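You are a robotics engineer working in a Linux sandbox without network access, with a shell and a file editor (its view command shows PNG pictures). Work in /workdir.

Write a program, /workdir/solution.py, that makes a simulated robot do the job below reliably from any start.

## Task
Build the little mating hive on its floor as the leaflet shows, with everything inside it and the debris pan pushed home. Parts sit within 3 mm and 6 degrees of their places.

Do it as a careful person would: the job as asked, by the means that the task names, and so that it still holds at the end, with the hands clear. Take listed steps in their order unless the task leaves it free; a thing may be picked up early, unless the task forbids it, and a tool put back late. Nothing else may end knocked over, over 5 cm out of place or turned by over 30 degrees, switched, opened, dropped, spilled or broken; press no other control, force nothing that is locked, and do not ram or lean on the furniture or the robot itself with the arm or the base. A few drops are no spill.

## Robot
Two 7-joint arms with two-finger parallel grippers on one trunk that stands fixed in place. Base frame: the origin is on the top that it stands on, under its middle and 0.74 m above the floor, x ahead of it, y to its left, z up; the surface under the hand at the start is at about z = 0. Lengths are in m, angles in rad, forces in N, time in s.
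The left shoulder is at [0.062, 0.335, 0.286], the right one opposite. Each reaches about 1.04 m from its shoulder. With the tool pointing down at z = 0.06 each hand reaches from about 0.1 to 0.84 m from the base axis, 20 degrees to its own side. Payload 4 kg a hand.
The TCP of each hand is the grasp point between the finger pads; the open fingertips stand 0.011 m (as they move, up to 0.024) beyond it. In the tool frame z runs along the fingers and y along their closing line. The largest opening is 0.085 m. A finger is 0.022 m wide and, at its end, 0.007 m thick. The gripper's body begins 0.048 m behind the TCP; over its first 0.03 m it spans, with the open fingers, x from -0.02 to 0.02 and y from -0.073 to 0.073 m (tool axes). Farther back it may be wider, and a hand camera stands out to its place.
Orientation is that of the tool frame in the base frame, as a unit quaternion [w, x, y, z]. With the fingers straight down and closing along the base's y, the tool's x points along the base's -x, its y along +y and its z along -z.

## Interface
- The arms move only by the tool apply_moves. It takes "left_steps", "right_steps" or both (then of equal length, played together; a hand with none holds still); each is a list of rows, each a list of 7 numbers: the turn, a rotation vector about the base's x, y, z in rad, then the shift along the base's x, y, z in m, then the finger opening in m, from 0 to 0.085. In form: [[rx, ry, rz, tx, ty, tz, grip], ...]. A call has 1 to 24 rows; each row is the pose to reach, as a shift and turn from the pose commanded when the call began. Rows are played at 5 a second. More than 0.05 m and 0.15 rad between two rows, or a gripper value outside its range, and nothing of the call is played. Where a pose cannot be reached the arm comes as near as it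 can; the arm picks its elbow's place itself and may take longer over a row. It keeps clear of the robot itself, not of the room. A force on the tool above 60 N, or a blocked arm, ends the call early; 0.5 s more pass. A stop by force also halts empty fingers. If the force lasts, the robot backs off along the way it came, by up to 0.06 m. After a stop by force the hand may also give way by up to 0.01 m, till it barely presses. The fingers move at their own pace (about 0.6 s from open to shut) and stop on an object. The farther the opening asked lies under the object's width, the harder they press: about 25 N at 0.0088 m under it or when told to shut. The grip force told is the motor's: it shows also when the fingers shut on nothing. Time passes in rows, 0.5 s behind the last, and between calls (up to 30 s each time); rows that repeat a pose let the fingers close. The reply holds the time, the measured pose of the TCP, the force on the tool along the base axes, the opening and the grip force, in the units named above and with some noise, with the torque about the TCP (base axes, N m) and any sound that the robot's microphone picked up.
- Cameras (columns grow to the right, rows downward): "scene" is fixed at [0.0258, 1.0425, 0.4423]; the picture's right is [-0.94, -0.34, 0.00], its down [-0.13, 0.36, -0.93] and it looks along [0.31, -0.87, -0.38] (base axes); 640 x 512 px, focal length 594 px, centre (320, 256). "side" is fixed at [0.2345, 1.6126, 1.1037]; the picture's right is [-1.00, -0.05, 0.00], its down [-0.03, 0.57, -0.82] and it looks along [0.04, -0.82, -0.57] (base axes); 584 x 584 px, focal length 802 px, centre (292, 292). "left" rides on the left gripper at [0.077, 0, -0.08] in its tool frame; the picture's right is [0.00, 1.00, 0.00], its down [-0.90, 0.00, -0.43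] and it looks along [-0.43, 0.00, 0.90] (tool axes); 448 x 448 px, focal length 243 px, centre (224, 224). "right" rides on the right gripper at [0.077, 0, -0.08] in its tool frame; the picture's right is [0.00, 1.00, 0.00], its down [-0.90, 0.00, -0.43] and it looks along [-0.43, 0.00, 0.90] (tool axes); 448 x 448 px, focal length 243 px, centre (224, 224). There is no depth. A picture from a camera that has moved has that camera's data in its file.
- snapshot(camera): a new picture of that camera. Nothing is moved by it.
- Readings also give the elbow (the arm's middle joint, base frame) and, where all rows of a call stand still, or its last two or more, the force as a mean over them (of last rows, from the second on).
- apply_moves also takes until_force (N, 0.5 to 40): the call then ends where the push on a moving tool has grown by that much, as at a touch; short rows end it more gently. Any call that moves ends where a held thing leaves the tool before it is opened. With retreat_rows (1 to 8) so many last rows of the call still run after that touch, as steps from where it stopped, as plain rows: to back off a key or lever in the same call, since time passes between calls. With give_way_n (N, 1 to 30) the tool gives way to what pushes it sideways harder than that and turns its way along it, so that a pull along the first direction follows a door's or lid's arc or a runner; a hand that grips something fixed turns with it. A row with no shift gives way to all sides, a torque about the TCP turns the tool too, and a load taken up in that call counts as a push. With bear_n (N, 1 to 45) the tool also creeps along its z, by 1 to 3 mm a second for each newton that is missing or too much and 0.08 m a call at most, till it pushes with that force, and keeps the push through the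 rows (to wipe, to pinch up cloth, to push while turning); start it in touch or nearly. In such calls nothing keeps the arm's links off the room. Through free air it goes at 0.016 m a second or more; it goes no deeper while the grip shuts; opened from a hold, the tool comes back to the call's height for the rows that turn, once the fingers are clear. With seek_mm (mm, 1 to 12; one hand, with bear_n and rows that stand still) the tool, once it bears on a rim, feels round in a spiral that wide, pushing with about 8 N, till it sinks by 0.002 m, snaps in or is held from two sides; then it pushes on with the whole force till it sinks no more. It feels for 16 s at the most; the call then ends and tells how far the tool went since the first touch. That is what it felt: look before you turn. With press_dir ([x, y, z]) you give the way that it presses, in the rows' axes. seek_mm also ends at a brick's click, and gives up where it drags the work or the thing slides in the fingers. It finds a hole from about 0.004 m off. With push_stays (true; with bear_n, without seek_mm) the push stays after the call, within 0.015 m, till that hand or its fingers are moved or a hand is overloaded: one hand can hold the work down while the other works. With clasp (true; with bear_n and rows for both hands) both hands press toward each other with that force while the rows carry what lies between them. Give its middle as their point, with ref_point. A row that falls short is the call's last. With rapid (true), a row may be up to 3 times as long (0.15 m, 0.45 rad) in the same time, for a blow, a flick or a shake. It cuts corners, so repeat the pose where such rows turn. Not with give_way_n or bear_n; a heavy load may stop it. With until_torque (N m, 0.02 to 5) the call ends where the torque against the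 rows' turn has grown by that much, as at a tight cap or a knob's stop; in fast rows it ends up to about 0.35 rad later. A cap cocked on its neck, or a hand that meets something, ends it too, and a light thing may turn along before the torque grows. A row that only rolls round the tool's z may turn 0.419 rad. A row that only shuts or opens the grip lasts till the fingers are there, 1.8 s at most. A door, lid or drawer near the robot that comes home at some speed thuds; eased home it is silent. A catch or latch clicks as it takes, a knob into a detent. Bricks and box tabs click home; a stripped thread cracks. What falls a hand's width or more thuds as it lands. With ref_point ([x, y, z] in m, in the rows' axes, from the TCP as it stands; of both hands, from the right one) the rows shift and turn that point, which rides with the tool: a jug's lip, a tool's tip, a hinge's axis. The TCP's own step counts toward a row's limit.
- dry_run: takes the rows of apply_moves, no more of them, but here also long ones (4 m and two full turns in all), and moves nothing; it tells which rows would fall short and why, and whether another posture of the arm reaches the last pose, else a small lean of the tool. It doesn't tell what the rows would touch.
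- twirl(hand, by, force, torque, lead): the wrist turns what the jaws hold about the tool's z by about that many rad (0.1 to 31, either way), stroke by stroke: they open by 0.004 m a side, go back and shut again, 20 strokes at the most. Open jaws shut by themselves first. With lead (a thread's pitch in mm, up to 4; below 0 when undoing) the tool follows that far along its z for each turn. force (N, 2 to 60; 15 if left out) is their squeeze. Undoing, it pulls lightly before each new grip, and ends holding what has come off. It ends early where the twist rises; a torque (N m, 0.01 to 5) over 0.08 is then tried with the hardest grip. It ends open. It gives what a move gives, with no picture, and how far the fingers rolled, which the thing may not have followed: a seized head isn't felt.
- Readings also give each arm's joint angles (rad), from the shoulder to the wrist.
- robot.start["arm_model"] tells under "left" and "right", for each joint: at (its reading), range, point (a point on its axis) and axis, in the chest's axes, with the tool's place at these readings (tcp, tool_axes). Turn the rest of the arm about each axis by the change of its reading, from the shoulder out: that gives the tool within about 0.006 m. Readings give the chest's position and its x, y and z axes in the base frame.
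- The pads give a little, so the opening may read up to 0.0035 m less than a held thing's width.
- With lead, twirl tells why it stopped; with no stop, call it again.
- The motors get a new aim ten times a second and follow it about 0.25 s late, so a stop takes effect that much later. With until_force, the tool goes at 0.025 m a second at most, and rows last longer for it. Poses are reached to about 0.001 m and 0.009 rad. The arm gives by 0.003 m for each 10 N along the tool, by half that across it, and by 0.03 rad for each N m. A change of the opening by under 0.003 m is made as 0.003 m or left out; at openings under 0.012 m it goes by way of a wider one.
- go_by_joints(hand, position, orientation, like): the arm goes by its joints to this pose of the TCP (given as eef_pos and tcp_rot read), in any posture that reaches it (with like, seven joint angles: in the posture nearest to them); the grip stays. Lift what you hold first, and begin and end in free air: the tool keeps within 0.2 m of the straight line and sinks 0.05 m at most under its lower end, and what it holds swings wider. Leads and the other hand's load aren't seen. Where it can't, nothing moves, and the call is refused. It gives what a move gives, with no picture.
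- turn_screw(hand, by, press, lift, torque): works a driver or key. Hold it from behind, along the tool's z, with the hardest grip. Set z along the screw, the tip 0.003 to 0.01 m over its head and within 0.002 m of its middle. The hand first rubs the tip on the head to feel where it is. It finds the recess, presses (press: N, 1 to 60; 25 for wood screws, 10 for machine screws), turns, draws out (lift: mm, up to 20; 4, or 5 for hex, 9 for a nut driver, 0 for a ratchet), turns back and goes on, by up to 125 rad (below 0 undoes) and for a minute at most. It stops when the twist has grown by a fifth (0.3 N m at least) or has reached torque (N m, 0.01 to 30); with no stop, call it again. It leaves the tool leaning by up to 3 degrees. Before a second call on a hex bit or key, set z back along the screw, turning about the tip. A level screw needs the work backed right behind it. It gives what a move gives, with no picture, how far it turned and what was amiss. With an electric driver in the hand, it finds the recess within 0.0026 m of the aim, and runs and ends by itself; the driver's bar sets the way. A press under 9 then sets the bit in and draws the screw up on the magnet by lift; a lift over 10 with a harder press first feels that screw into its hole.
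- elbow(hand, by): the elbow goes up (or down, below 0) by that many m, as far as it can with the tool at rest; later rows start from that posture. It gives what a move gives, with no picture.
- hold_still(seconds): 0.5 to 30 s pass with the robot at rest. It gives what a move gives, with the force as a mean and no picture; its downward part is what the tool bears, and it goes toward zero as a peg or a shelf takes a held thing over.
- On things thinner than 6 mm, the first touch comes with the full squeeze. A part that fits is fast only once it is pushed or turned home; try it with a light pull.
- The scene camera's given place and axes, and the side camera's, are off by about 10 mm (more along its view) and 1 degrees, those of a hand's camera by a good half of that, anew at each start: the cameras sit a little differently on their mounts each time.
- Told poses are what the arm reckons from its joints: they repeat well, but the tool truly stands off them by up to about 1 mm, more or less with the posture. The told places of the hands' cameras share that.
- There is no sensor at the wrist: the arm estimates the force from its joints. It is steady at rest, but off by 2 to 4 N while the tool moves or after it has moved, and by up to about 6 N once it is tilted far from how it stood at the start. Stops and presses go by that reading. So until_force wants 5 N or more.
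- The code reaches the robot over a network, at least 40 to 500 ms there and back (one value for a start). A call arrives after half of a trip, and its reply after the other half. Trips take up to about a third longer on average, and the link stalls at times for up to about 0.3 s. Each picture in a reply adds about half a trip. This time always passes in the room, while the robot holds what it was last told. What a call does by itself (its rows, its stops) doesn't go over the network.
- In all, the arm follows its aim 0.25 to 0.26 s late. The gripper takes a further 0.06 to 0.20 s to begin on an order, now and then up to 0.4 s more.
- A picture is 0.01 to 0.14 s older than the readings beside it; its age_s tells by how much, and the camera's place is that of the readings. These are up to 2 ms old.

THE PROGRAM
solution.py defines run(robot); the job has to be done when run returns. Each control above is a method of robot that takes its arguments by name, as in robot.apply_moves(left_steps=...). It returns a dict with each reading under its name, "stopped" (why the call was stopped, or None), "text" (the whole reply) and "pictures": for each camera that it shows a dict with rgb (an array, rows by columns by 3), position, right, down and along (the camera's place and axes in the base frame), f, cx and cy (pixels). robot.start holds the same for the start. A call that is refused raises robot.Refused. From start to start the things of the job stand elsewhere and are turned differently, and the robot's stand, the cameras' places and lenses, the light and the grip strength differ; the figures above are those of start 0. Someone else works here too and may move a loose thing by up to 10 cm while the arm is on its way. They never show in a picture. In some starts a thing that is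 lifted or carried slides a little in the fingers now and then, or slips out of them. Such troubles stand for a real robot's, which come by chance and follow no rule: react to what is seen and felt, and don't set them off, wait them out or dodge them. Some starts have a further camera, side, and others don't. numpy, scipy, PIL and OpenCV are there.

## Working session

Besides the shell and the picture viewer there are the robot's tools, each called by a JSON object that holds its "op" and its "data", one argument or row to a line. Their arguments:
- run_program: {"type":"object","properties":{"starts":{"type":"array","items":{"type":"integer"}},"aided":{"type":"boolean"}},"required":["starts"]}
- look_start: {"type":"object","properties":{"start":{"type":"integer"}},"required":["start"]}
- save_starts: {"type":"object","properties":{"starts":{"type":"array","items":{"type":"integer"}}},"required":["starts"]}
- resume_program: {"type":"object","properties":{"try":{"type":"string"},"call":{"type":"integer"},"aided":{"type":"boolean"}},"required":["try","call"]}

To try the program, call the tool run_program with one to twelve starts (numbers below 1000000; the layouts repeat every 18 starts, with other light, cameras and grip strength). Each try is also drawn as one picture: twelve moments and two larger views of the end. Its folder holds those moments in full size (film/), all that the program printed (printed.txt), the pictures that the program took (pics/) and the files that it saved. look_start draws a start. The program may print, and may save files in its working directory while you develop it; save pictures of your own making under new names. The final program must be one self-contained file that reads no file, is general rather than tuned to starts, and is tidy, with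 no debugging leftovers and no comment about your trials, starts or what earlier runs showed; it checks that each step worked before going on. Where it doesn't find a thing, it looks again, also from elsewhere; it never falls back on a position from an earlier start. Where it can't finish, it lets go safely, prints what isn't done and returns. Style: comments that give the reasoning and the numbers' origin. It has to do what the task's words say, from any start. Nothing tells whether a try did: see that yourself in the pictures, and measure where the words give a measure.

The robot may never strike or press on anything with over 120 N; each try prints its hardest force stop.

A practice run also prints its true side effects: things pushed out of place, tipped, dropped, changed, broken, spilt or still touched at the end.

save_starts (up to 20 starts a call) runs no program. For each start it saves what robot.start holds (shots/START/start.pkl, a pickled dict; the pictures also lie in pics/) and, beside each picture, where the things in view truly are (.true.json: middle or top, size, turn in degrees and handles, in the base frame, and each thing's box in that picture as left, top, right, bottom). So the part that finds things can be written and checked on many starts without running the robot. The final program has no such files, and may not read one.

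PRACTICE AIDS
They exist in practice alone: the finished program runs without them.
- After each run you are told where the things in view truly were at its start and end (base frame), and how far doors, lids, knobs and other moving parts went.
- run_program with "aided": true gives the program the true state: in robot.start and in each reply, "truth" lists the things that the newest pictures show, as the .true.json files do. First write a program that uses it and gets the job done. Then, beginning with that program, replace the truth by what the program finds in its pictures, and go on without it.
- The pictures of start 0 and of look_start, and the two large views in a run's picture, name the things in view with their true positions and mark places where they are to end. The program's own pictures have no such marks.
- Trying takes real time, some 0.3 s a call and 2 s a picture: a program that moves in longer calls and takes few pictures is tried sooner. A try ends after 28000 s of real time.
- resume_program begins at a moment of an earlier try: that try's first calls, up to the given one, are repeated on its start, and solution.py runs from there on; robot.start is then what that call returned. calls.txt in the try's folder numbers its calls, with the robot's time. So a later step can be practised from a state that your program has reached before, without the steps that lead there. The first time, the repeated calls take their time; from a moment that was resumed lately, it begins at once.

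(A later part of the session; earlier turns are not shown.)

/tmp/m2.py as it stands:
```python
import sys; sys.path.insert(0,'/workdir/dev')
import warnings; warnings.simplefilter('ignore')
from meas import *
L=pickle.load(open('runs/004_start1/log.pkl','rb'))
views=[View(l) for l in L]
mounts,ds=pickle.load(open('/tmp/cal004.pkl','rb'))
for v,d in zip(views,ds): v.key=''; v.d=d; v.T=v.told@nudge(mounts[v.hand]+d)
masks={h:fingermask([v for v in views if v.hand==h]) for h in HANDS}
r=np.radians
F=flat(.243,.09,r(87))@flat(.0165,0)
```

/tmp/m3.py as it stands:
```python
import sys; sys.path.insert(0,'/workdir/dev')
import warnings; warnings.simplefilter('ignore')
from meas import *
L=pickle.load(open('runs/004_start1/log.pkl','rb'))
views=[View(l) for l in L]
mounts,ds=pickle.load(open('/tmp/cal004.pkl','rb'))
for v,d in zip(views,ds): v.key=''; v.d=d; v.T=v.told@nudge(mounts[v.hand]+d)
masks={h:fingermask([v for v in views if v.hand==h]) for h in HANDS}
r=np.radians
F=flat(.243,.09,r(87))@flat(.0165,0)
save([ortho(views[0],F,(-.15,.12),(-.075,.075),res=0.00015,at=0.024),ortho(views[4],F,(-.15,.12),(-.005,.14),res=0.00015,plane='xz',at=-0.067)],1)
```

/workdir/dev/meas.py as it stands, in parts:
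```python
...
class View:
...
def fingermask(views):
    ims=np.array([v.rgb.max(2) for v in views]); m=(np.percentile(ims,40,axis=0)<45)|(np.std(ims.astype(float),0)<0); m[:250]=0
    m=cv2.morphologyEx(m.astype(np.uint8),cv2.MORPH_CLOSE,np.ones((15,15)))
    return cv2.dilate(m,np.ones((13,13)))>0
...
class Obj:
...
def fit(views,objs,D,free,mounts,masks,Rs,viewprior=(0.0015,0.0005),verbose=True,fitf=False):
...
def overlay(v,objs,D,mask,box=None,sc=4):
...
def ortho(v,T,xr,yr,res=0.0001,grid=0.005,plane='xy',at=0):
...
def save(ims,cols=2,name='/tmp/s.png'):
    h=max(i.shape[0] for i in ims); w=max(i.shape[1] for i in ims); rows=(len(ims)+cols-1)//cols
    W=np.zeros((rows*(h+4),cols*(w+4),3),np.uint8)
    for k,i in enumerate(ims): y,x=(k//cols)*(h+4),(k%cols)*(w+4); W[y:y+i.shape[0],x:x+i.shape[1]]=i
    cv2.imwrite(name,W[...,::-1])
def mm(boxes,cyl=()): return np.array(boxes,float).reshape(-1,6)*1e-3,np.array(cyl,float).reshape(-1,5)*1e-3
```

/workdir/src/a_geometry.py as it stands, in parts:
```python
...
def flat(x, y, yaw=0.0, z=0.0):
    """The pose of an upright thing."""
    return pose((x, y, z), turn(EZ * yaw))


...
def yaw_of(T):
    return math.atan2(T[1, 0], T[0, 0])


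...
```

View /tmp/s.png

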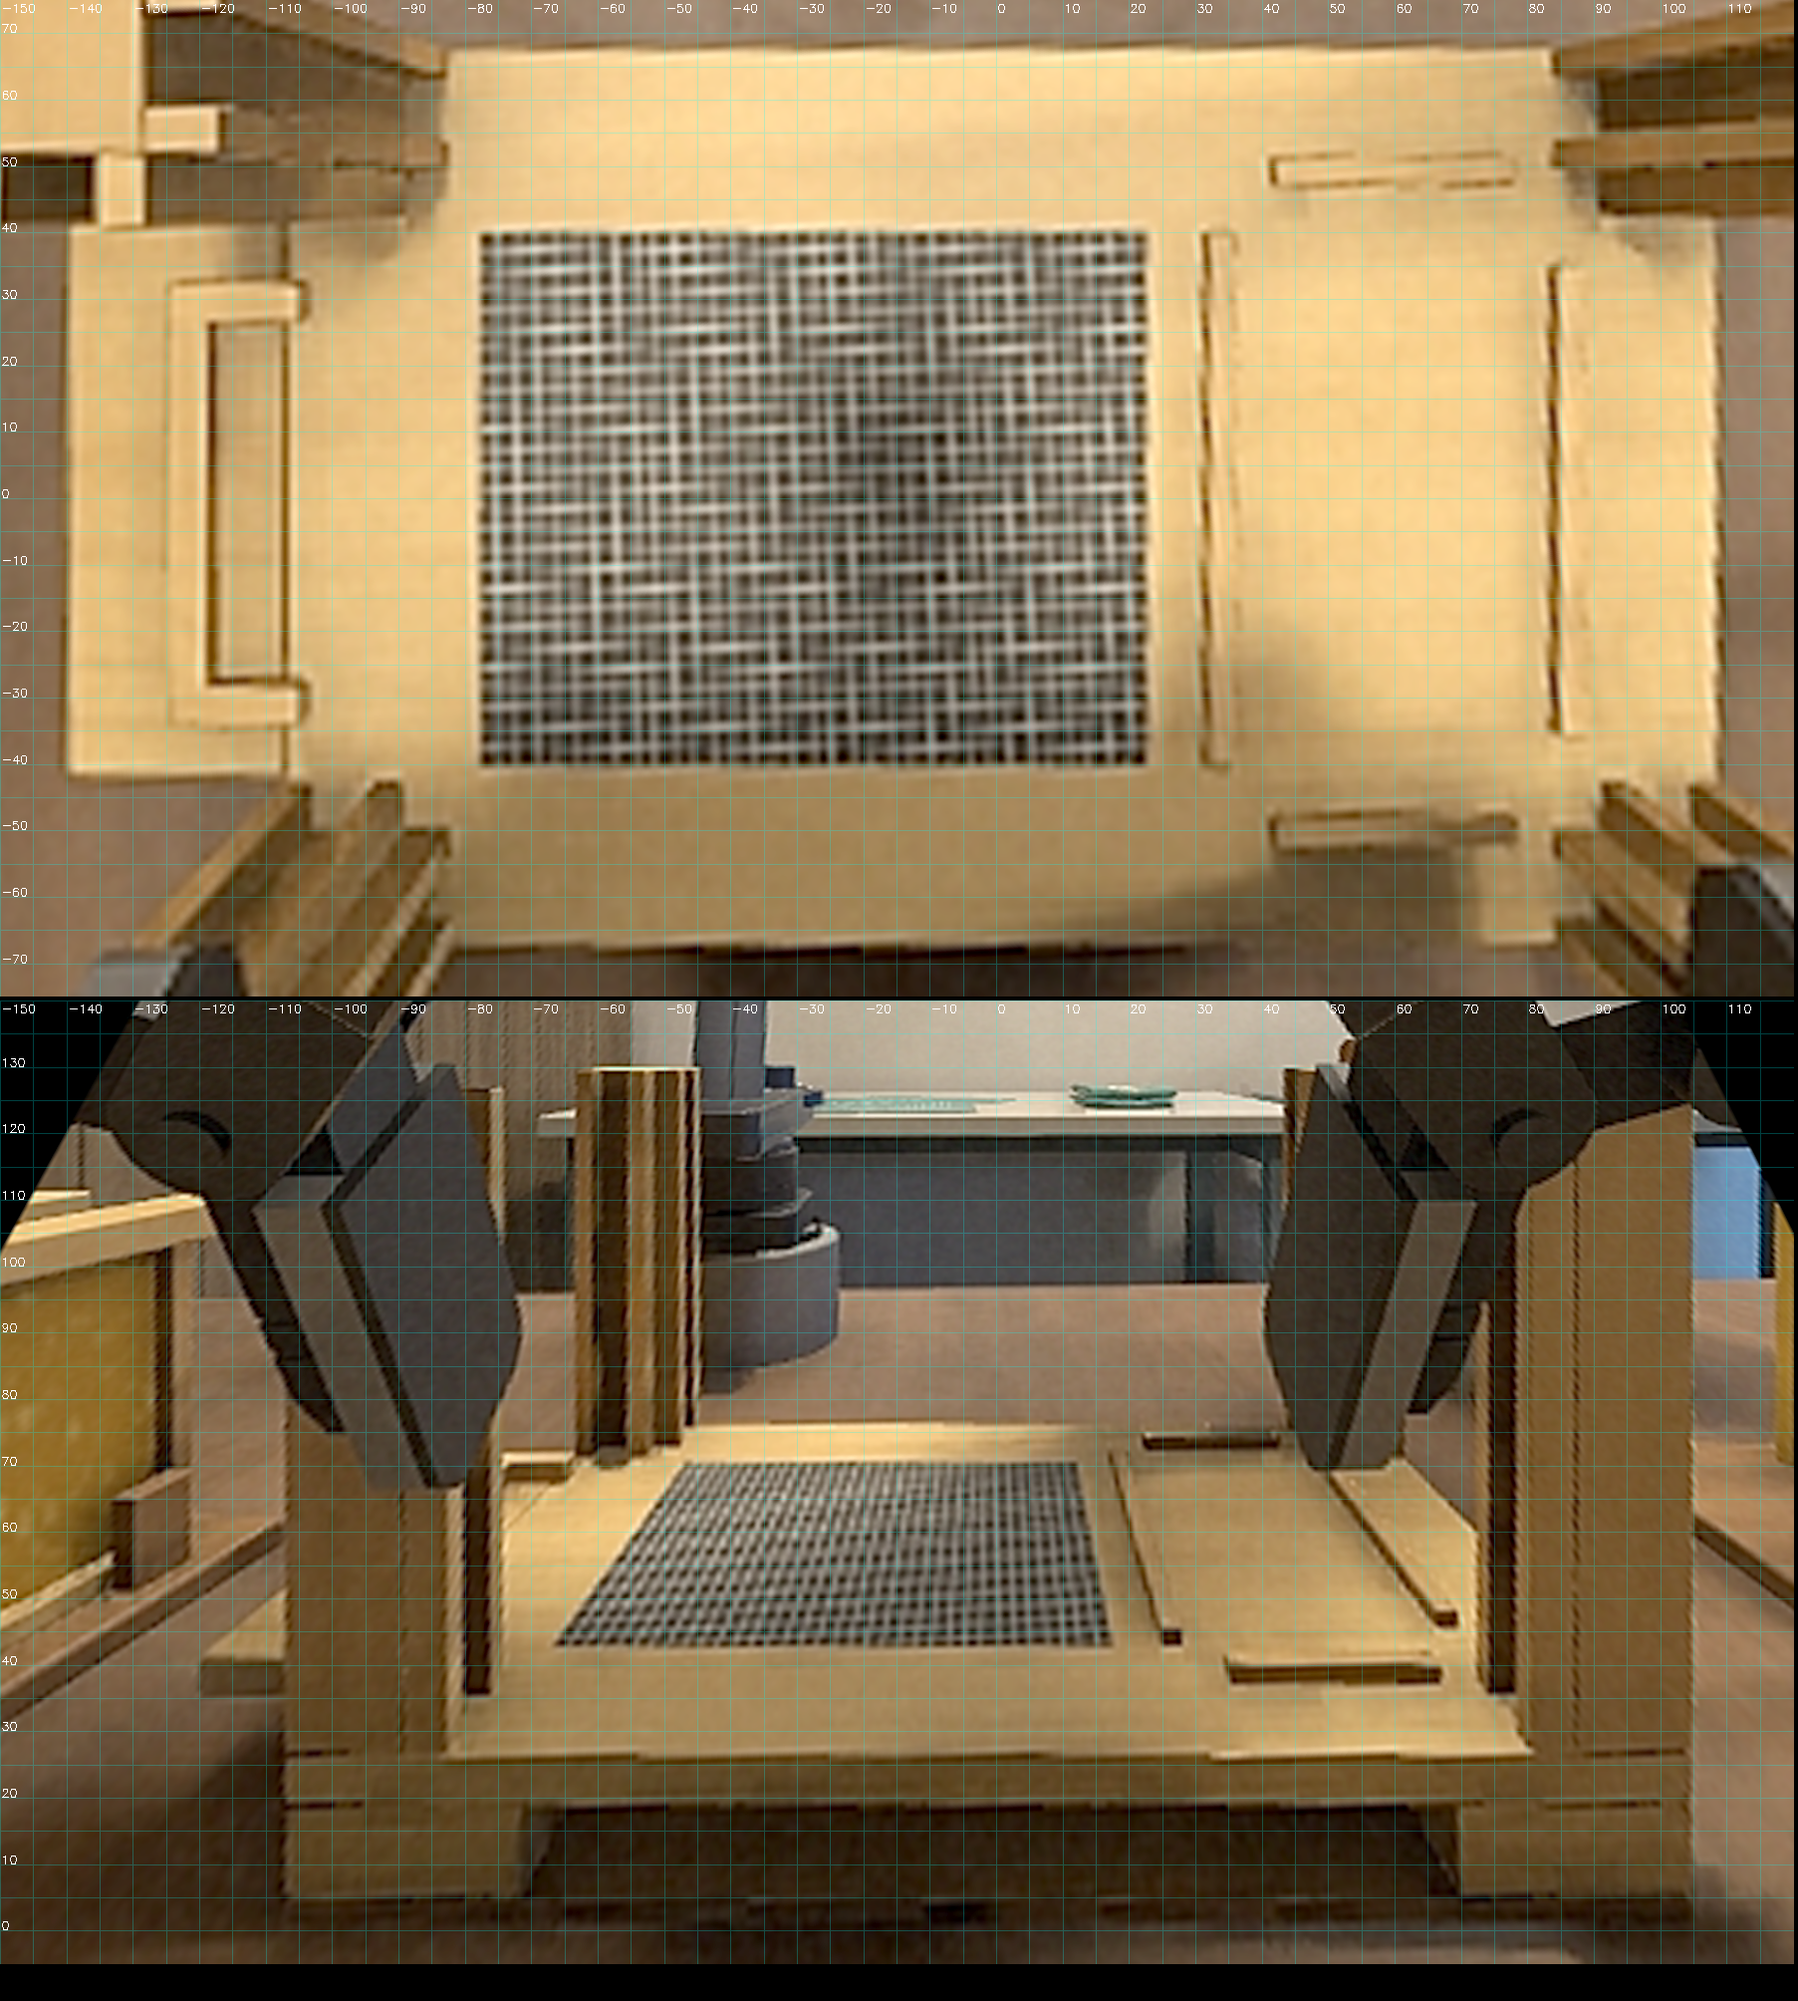

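```bash
cd /workdir; cat /tmp/m2.py - > /tmp/m3.py <<'E'
P=flat(.448,.322,r(-95)); C=flat(.4164,.6342,r(84.79)); S=flat(.3073,.3845,r(-94),.008); Fr=flat(.2425,-.1019,r(-97),.008); X=flat(.226,-.24,r(-97),.008)
save([ortho(views[8],P,(-.075,.075),(-.075,.075),res=0.00017,at=0.009),ortho(views[23],C,(-.11,.11),(-.075,.075),res=0.00024,at=0.022),
ortho(views[18],S,(-.095,.095),(-.01,.105),res=0.00021,plane='xz',at=0.004),ortho(views[40],Fr,(-.075,.075),(-.01,.105),res=0.00017,plane='yz',at=-0.009),
ortho(views[35],X,(-.075,.075),(-.01,.105),res=0.00017,plane='yz',at=0.002),ortho(views[23],C,(-.11,.11),(-.075,.075),res=0.00024,at=0.006)],2)
E
python3 /tmp/m3.py
```

```text
(no output)
```

View /tmp/s.png

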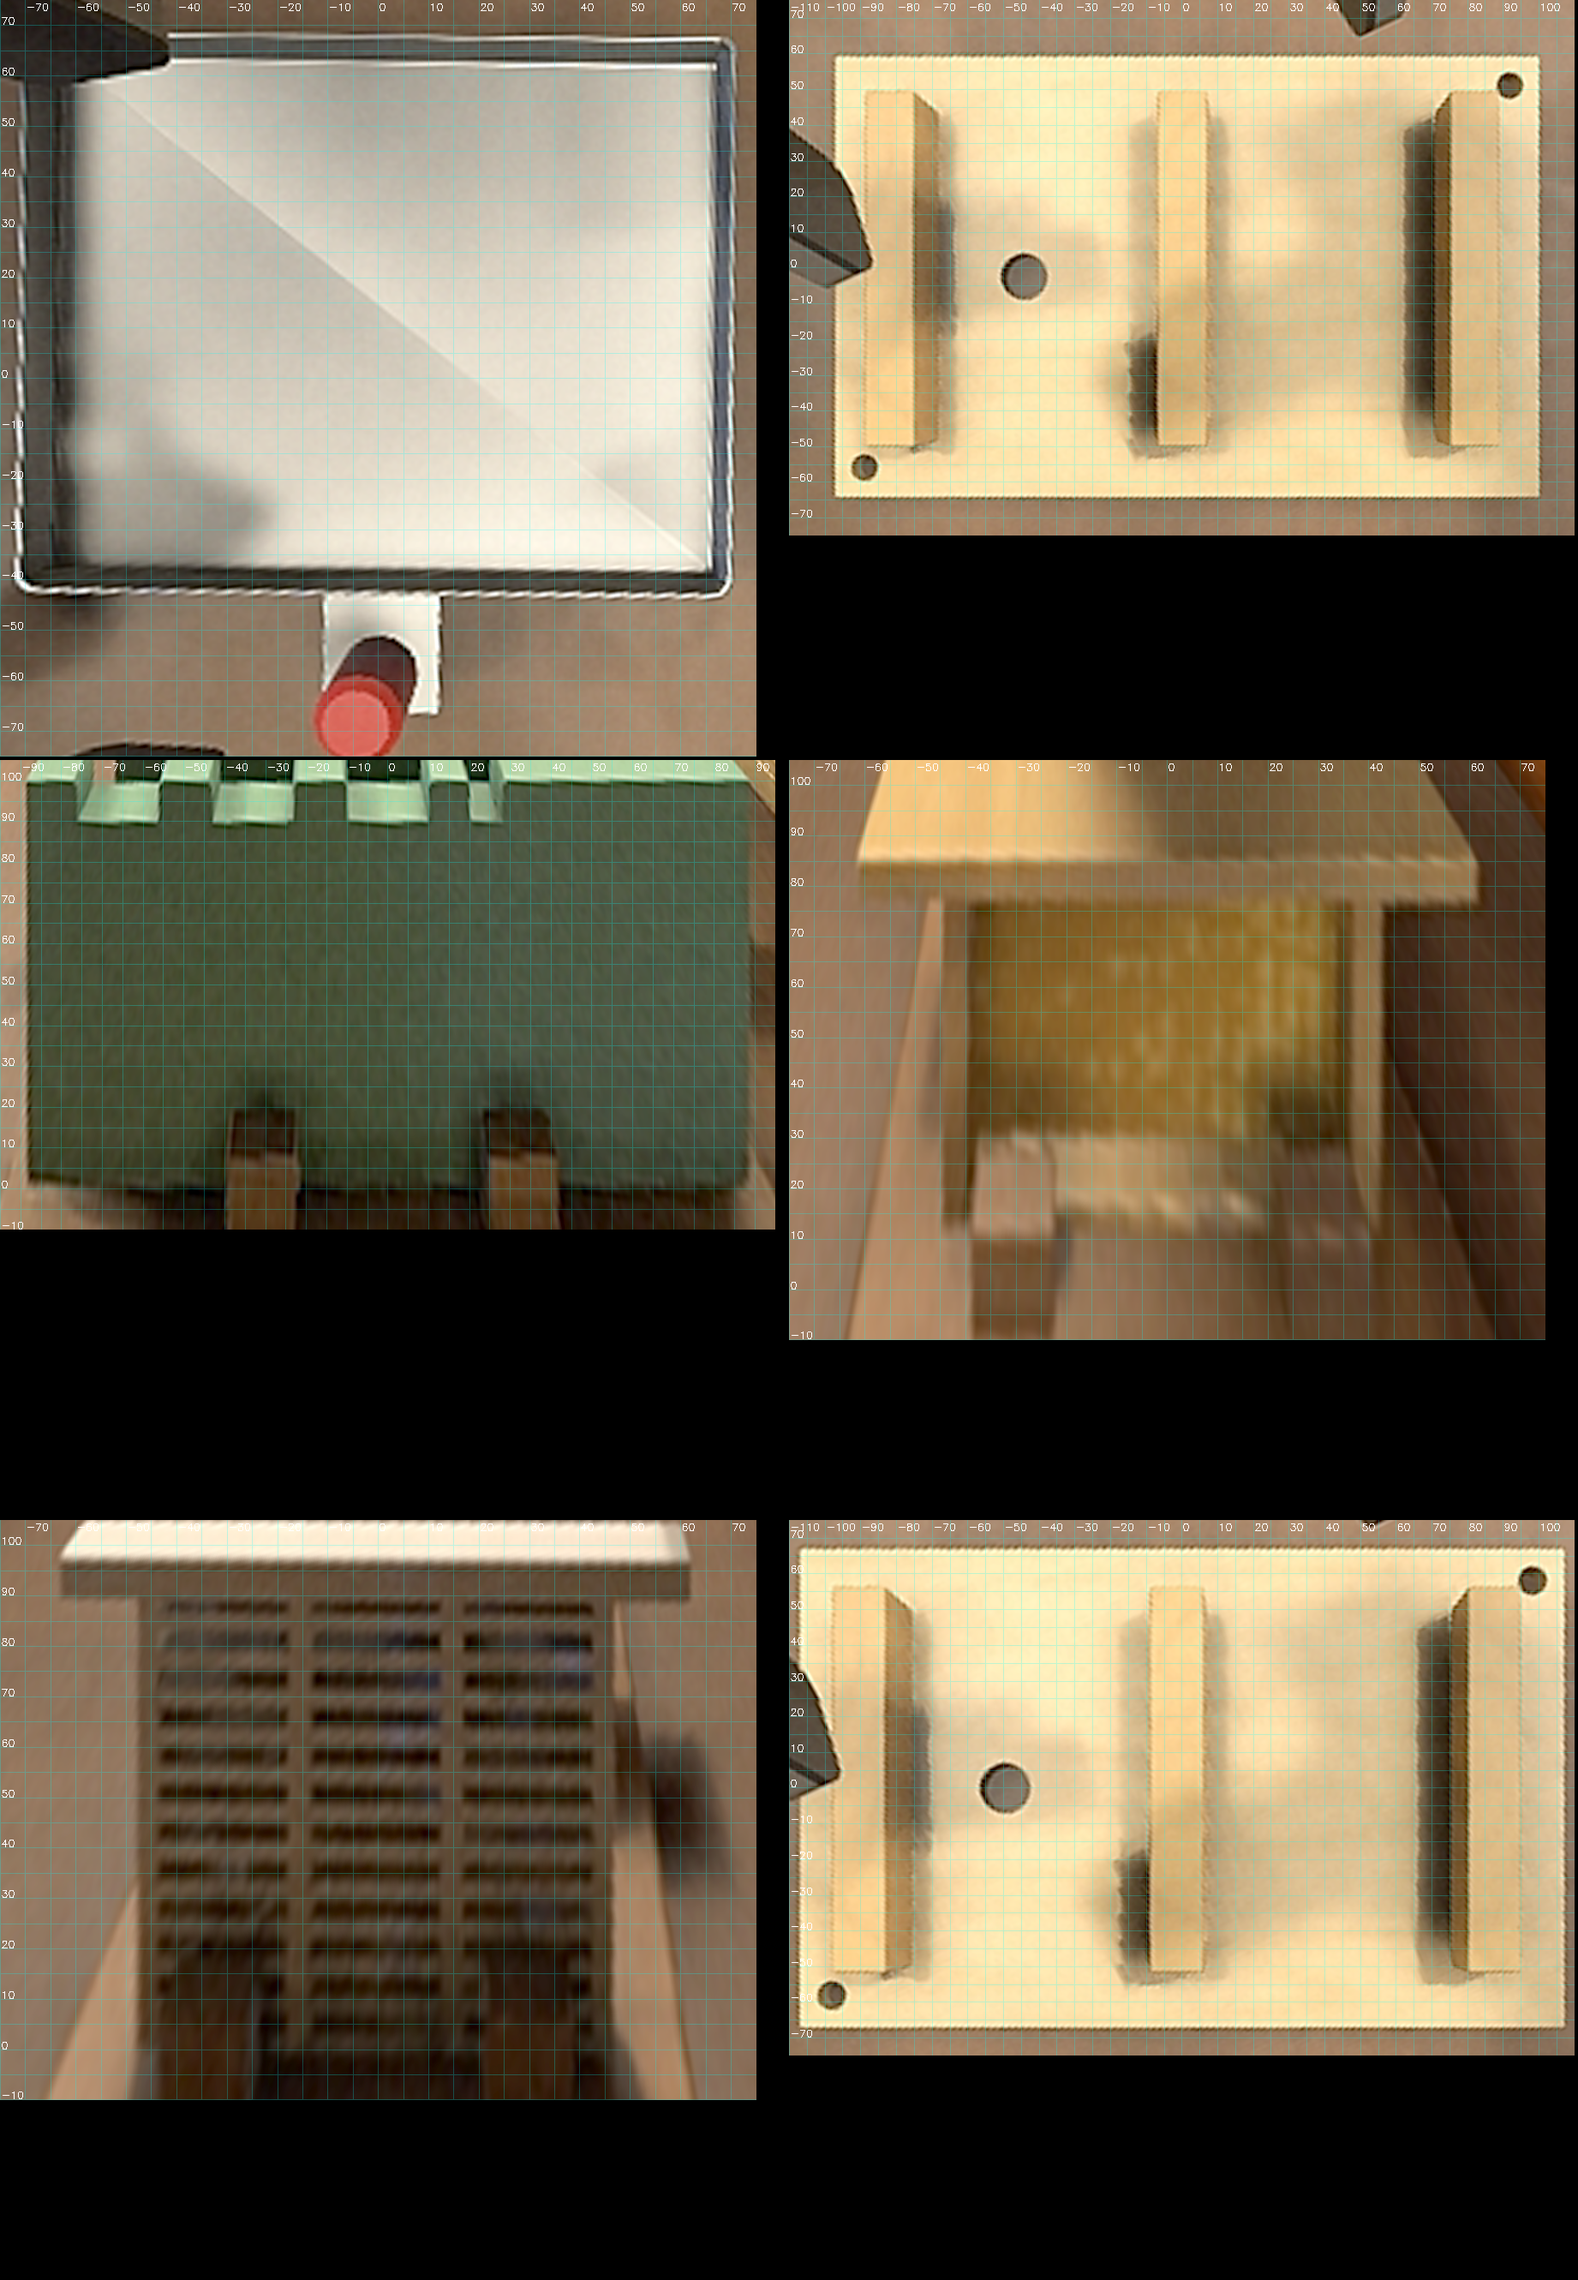

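```bash
cd /workdir; cat > dev/models.py <<'E'
from meas import *
D=dict(floor_L=107,floor_W=67,floor_deck=24,floor_under=16,floor_base=2,floor_slot=70.5,floor_top=124,floor_cx=90,floor_cy=50,floor_lx=83,floor_ly=43,
 floor_ga=53.5,floor_gb=63.5,floor_gc=93.5,floor_gd=103.5,floor_land=140,floor_landw=40,floor_landz0=18,floor_landz1=23,
 floor_m0=-78,floor_m1=22,floor_mw=40,floor_r0=31,floor_r1=35,floor_r2=83,floor_r3=87,floor_rw=40,floor_rw2=35,floor_ry0=47,floor_ry1=51,floor_rx0=41,floor_rx1=77,floor_rz=27,
 floor_p0=-124,floor_p1=-119,floor_p2=-105,floor_py0=27,floor_py1=32,floor_pz=28,floor_pinx=98,floor_piny=58,floor_pinr=3,floor_pinz=131,
 pan_x=69.5,pan_y=55,pan_h=9,pan_t=1,pan_tabx=11,pan_taby=80,pan_tabz=2,pan_ky=72,pan_kr=8.5,pan_kz=28,
 crown_t=6,crown_bx=82,crown_bw=7,crown_bl=50,crown_bz=22,crown_hx=-50,crown_hr=7,crown_px=98,crown_py=58,crown_pr=4,crown_L=107,crown_W=67,
 side_L=88.5,side_t=4,side_h=100,side_nz=90,side_a0=-76,side_a1=-56,side_b0=-43,side_b1=-23,side_c0=-10,side_c1=10,side_d0=20,side_d1=28,
 end_L=48.5,end_t=4,end_h=100,block_x=6,block_y=25,block_z=24,feeder_x=22.5,feeder_y=45,feeder_z=80,feeder_t=2,candy_x=16,candy_y=36,candy_z=34,
 frame_x=9,frame_y=62,frame_z0=77,frame_z1=85,frame_y0=39,frame_y1=44,frame_sx=7,frame_bz=5,frame_cx=3,
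 excl_x=3,excl_y=62,excl_z0=90,excl_z1=98,excl_py=47,excl_px=1.5,
 wrack_x=95,wrack_y=88,wrack_z=8,wrack_px0=22,wrack_px1=38,wrack_py0=5,wrack_py1=11,wrack_pz=28,wrack_pitch=44,
 frack_x=92,frack_y=55,frack_z=8)
D={k:float(v) for k,v in D.items()}
class N:
    def __init__(s,D,p): s.__dict__.update({k[len(p)+1:]:v for k,v in D.items() if k.startswith(p+'_')})
def mir(b,sx=(1,-1),sy=(1,-1)):
    return [[*sorted((a*b[0],a*b[1])),*sorted((c*b[2],c*b[3])),b[4],b[5]] for a in sx for c in sy]
def floor(D):
    d=N(D,'floor'); B=[[-d.L,d.L,-d.W,d.W,0,d.base],[-d.L,d.L,-d.W,d.W,d.under,d.deck],[-d.slot,d.slot,45,d.W,d.base,d.under]]
    B+=mir([d.slot,d.L,-d.W,d.W,d.base,d.under],sy=(1,))
    B+=mir([d.cx,d.L,d.cy,d.W,d.deck,d.top])+mir([d.lx,d.cx,d.cy,d.ga,d.deck,d.top])+mir([d.lx,d.cx,d.gb,d.W,d.deck,d.top])+mir([d.cx,d.gc,d.ly,d.cy,d.deck,d.top])+mir([d.gd,d.L,d.ly,d.cy,d.deck,d.top])
    B+=[[-d.land,-d.L,-d.landw,d.landw,d.landz0,d.landz1],[d.m0,d.m1,-d.mw,d.mw,d.deck+.3,d.deck+.3],[d.r0,d.r1,-d.rw,d.rw,d.deck,d.rz],[d.r2,d.r3,-d.rw2,d.rw2,d.deck,d.rz]]
    B+=mir([d.rx0,d.rx1,d.ry0,d.ry1,d.deck,d.rz],sx=(1,))+[[d.p0,d.p1,-d.py1,d.py1,d.landz1,d.pz]]+mir([d.p1,d.p2,d.py0,d.py1,d.landz1,d.pz],sx=(1,))
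    return mm(B,[[s*d.pinx,s*d.piny,d.pinr,d.top,d.pinz] for s in(1,-1)])
def pan(D):
    d=N(D,'pan'); return mm([[-d.x,d.x,-d.y,d.y,0,1]]+mir([d.x-d.t,d.x,-d.y,d.y,1,d.h],sy=(1,))+mir([-d.x+d.t,d.x-d.t,d.y-d.t,d.y,1,d.h],sx=(1,))+[[-d.tabx,d.tabx,-d.taby,-d.y,0,d.tabz]],[[0,-d.ky,d.kr,d.tabz,d.kz]])
def crown(D):
    d=N(D,'crown'); return mm([[-d.L,d.L,-d.W,d.W,0,d.t]]+[[x-d.bw,x+d.bw,-d.bl,d.bl,d.t,d.bz] for x in(-d.bx,0,d.bx)],[[d.hx,0,-d.hr,0,d.t],[d.px,d.py,-d.pr,0,d.t],[-d.px,-d.py,-d.pr,0,d.t]])
def side(D):
    d=N(D,'side'); xs=[-d.L,d.a0,d.a1,d.b0,d.b1,d.c0,d.c1,d.d0,d.d1,d.L]
    return mm([[-d.L,d.L,-d.t,d.t,0,d.nz]]+[[xs[i],xs[i+1],-d.t,d.t,d.nz,d.h] for i in range(0,10,2)])
def end(D): d=N(D,'end'); return mm([[-d.L,d.L,-d.t,d.t,0,d.h]])
def block(D): d=N(D,'block'); return mm([[-d.x,d.x,-d.y,d.y,0,d.z]])
def candy(D): d=N(D,'candy'); return mm([[-d.x,d.x,-d.y,d.y,0,d.z]])
def feeder(D):
    d=N(D,'feeder'); return mm([[-d.x,d.x,-d.y,d.y,0,2]]+mir([d.x-d.t,d.x,-d.y,d.y,2,d.z],sy=(1,))+mir([-d.x+d.t,d.x-d.t,d.y-d.t,d.y,2,d.z],sx=(1,)))
def frame(D):
    d=N(D,'frame'); return mm([[-d.x,d.x,-d.y,d.y,d.z0,d.z1],[-d.sx,d.sx,-d.y0,d.y0,0,d.bz],[-d.cx,d.cx,-d.y0,d.y0,d.bz,d.z0]]+mir([-d.sx,d.sx,d.y0,d.y1,0,d.z0],sx=(1,)))
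def excl(D):
    d=N(D,'excl'); return mm([[-d.x,d.x,-d.y,d.y,d.z0,d.z1],[-d.px,d.px,-d.py,d.py,0,d.z0]])
def wrack(D):
    d=N(D,'wrack'); B=[[-d.x,d.x,-d.y,d.y,0,d.z]]
    for k in(-1.5,-.5,.5,1.5): B+=[[b[0],b[1],b[2]+k*d.pitch,b[3]+k*d.pitch,b[4],b[5]] for b in mir([d.px0,d.px1,d.py0,d.py1,d.z,d.pz])]
    return mm(B)
def frack(D):
    d=N(D,'frack'); return mm([[-d.x,d.x,-d.y,d.y,0,d.z]])
E
cat /tmp/m2.py - > /tmp/m3.py <<'E'
import models as M
D=M.D
def O(n,T,key=''):
    o=Obj(n,getattr(M,n),T); o.key=key; return o
objs=[O('floor',F),O('pan',flat(.448,.322,r(-95))@flat(0,.0135)),O('crown',flat(.4164,.6342,r(84.8))),O('end',flat(.219,.3905,r(-94),.008)),O('end',flat(.175,.3937,r(-94),.008)),
O('side',flat(.2632,.3876,r(-94),.008)),O('side',flat(.3073,.3845,r(-94),.008)),O('block',flat(.2035,.5817,r(-60.5))),O('feeder',flat(.4045,-.156,r(-4))),O('candy',flat(.025,-.138,r(145.5))),
O('frame',flat(.231,-.194,r(-97),.008)),O('frame',flat(.237,-.148,r(-97),.008)),O('frame',flat(.2425,-.102,r(-97),.008)),O('excl',flat(.2256,-.2395,r(-97),.008)),
O('wrack',flat(.241,.389,r(-94))),O('frack',flat(.234,-.171,r(-97)))]
L3=pickle.load(open('runs/003_start0/log.pkl','rb')); v3=[View(l,'a') for l in L3]
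for v in v3: v.key='a'
masks['aleft']=fingermask(v3); mounts['aleft']=np.zeros(6)
o3=[O('floor',flat(.215,.003,r(-96))@flat(.0165,0),'a'),O('pan',flat(.434,-.05,r(-172))@flat(0,.0135),'a')]
for v in views: v.d=np.zeros(6)
for o in o3: o.dof=[]
fit(v3,o3,D,[],{'aleft':mounts['aleft']} if 0 else mounts,masks,[10,8,6,5,4],viewprior=(1e-4,1e-4),verbose=False)
for o in o3: o.dof=[2,3,4]
views+=v3; objs+=o3
fit(views,objs,D,[],mounts,masks,[5,4,3])
free=[k for k in D if k not in('floor_base','side_h','end_h','crown_L','wrack_z','frack_z')]
D0=dict(D)
fit(views,objs,D,free,mounts,masks,[4,3,3,2.5,2,2,2,2])
print({k:round(v,2) for k,v in D.items()})
for o in objs: print(o.name,o.T[:3,3],np.degrees(yaw_of(o.T)))
pickle.dump((views,objs,D,mounts,masks),open('/tmp/state.pkl','wb'))
save([overlay(views[i],objs,D,masks[views[i].hand],sc=2) for i in (51,61,9,39)])
E
time python3 /tmp/m3.py
```

```text
5 121688 mad 1.018 f 242.6 {'left': [0.0, -1.9, 2.6, -4.2, -0.5, 0.1], 'right': [6.1, -0.4, 5.3, -2.9, -0.4, -6.5], 'aleft': [22.3, 22.3, 6.4, -3.0, 1.9, 2.2]}
4 119553 mad 0.685 f 242.6 {'left': [0.0, -2.0, 2.0, -4.3, -0.6, 0.1], 'right': [5.9, -1.0, 4.6, -2.7, -0.5, -6.6], 'aleft': [24.0, 23.7, 7.9, -3.1, 2.1, 2.2]}
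3 115943 mad 0.578 f 242.6 {'left': [0.2, -1.8, 1.5, -4.3, -0.6, 0.1], 'right': [5.8, -1.4, 4.3, -2.6, -0.5, -6.6], 'aleft': [24.4, 22.9, 10.3, -2.6, 2.1, 2.3]}
4 120831 mad 0.602 f 242.6 {'left': [1.4, -0.8, 0.9, -4.3, -0.3, 0.1], 'right': [6.0, -1.4, 4.0, -2.4, -0.5, -5.4], 'aleft': [26.0, 24.0, 12.6, -2.5, 2.6, 2.4]}
3 116445 mad 0.448 f 242.6 {'left': [1.9, -0.6, 0.8, -4.3, -0.2, 0.1], 'right': [6.0, -1.1, 4.1, -2.5, -0.5, -5.0], 'aleft': [26.7, 23.3, 15.5, -2.0, 2.7, 2.6]}
3 117113 mad 0.395 f 242.6 {'left': [2.1, -0.4, 0.8, -4.4, -0.1, 0.1], 'right': [6.1, -0.8, 4.2, -2.6, -0.5, -4.9], 'aleft': [27.1, 22.3, 19.0, -1.5, 2.7, 2.7]}
2.5 115491 mad 0.350 f 242.6 {'left': [2.1, -0.3, 1.0, -4.4, -0.1, 0.1], 'right': [6.1, -0.5, 4.4, -2.7, -0.6, -4.8], 'aleft': [27.2, 21.4, 21.9, -1.0, 2.6, 2.8]}
2 112951 mad 0.320 f 242.6 {'left': [2.0, -0.2, 1.1, -4.4, -0.1, 0.1], 'right': [6.1, -0.3, 4.6, -2.7, -0.6, -4.7], 'aleft': [26.9, 20.4, 24.4, -0.7, 2.5, 2.8]}
2 108882 mad 0.309 f 242.6 {'left': [2.1, -0.0, 1.4, -4.4, -0.0, 0.1], 'right': [6.0, -0.2, 4.8, -2.7, -0.6, -4.7], 'aleft': [26.7, 20.1, 26.1, -0.5, 2.4, 2.9]}
2 110710 mad 0.307 f 242.6 {'left': [2.1, -0.2, 1.3, -4.4, -0.1, 0.1], 'right': [5.9, -0.1, 4.9, -2.8, -0.6, -4.7], 'aleft': [26.3, 19.0, 28.7, -0.1, 2.2, 2.8]}
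2 105405 mad 0.299 f 242.6 {'left': [2.2, -0.1, 1.5, -4.4, -0.0, 0.0], 'right': [5.8, -0.0, 5.0, -2.8, -0.6, -4.7], 'aleft': [26.2, 18.1, 30.8, 0.2, 2.1, 2.8]}
{'floor_L': np.float64(106.52), 'floor_W': np.float64(66.78), 'floor_deck': np.float64(25.5), 'floor_under': np.float64(17.89), 'floor_base': 2.0, 'floor_slot': np.float64(71.29), 'floor_top': np.float64(125.19), 'floor_cx': np.float64(89.1), 'floor_cy': np.float64(49.1), 'floor_lx': np.float64(82.23), 'floor_ly': np.float64(42.16), 'floor_ga': np.float64(53.54), 'floor_gb': np.float64(62.65), 'floor_gc': np.float64(93.47), 'floor_gd': np.float64(102.53), 'floor_land': np.float64(139.42), 'floor_landw': np.float64(41.38), 'floor_landz0': np.float64(17.82), 'floor_landz1': np.float64(24.98), 'floor_m0': np.float64(-77.9), 'floor_m1': np.float64(21.71), 'floor_mw': np.float64(39.7), 'floor_r0': np.float64(30.98), 'floor_r1': np.float64(30.95), 'floor_r2': np.float64(81.72), 'floor_r3': np.float64(81.99), 'floor_rw': np.float64(40.13), 'floor_rw2': np.float64(34.98), 'floor_ry0': np.float64(46.53), 'floor_ry1': np.float64(49.71), 'floor_rx0': np.float64(39.93), 'floor_rx1': np.float64(76.15), 'floor_rz': np.float64(28.99), 'floor_p0': np.float64(-122.37), 'floor_p1': np.float64(-118.42), 'floor_p2': np.float64(-104.62), 'floor_py0': np.float64(28.03), 'floor_py1': np.float64(32.15), 'floor_pz': np.float64(25.57), 'floor_pinx': np.float64(98.14), 'floor_piny': np.float64(58.03), 'floor_pinr': np.float64(2.99), 'floor_pinz': np.float64(130.8), 'pan_x': np.float64(69.32), 'pan_y': np.float64(54.47), 'pan_h': np.float64(11.06), 'pan_t': np.float64(0.1), 'pan_tabx': np.float64(11.76), 'pan_taby': np.float64(81.64), 'pan_tabz': np.float64(3.12), 'pan_ky': np.float64(73.3), 'pan_kr': np.float64(7.79), 'pan_kz': np.float64(26.36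), 'crown_t': np.float64(6.12), 'crown_bx': np.float64(82.06), 'crown_bw': np.float64(6.7), 'crown_bl': np.float64(49.72), 'crown_bz': np.float64(21.89), 'crown_hx': np.float64(-49.61), 'crown_hr': np.float64(7.0), 'crown_px': np.float64(98.15), 'crown_py': np.float64(58.02), 'crown_pr': np.float64(3.98), 'crown_L': 107.0, 'crown_W': np.float64(66.88), 'side_L': np.float64(88.32), 'side_t': np.float64(3.83), 'side_h': 100.0, 'side_nz': np.float64(89.91), 'side_a0': np.float64(-76.22), 'side_a1': np.float64(-55.92), 'side_b0': np.float64(-43.39), 'side_b1': np.float64(-22.99), 'side_c0': np.float64(-10.33), 'side_c1': np.float64(9.92), 'side_d0': np.float64(19.61), 'side_d1': np.float64(28.04), 'end_L': np.float64(48.07), 'end_t': np.float64(3.69), 'end_h': 100.0, 'block_x': np.float64(5.51), 'block_y': np.float64(24.62), 'block_z': np.float64(23.59), 'feeder_x': np.float64(22.17), 'feeder_y': np.float64(44.55), 'feeder_z': np.float64(78.88), 'feeder_t': np.float64(2.48), 'candy_x': np.float64(16.48), 'candy_y': np.float64(35.78), 'candy_z': np.float64(31.79), 'frame_x': np.float64(8.93), 'frame_y': np.float64(61.92), 'frame_z0': np.float64(76.02), 'frame_z1': np.float64(84.19), 'frame_y0': np.float64(40.33), 'frame_y1': np.float64(45.71), 'frame_sx': np.float64(5.76), 'frame_bz': np.float64(5.25), 'frame_cx': np.float64(1.12), 'excl_x': np.float64(2.93), 'excl_y': np.float64(61.91), 'excl_z0': np.float64(89.2), 'excl_z1': np.float64(97.28), 'excl_py': np.float64(47.05), 'excl_px': np.float64(2.24), 'wrack_x': np.float64(93.98), 'wrack_y': np.float64(84.85), 'wrack_z': 8.0, 'wrack_px0': np.float64(22.28), 'wrack_px1': np.float64(37.82), 'wrack_py0': np.float64(5.39), 'wrack_py1': np.float64(10.73), 'wrack_pz': np.float64(30.35), 'wrack_pitch': np.float64(43.93), 'frack_x':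 np.float64(91.47), 'frack_y': np.float64(56.45), 'frack_z': 8.0}
floor [0.2432 0.1066 0.    ] 87.09512372536688
pan [0.461  0.3214 0.    ] -95.42433873589812
crown [0.4163 0.6343 0.    ] 84.8491105247243
end [0.2199 0.3909 0.008 ] -93.96448692158506
end [0.176  0.3939 0.008 ] -93.94105461023305
side [0.2638 0.3879 0.008 ] -93.97474971563098
side [0.3077 0.3849 0.008 ] -93.95314891727632
block [0.2041 0.5812 0.    ] -60.300013949666216
feeder [ 0.4039 -0.1561  0.    ] -3.7234653825834876
candy [ 0.0247 -0.138   0.    ] 145.8963217497714
frame [ 0.2315 -0.1938  0.008 ] -96.9497999996169
frame [ 0.2371 -0.148   0.008 ] -96.95327854622901
frame [ 0.2426 -0.1023  0.008 ] -96.96346023088466
excl [ 0.2259 -0.2395  0.008 ] -96.9931601322528
wrack [0.242  0.3896 0.    ] -93.92166336947398
frack [ 0.2369 -0.1731  0.    ] -97.86264452725867
floor [ 0.2133 -0.0134  0.    ] -97.05407612366652
pan [ 0.4341 -0.0706  0.    ] -173.5214732860728
real	0m52.549s
user	1m22.911s
sys	0m1.605s
```

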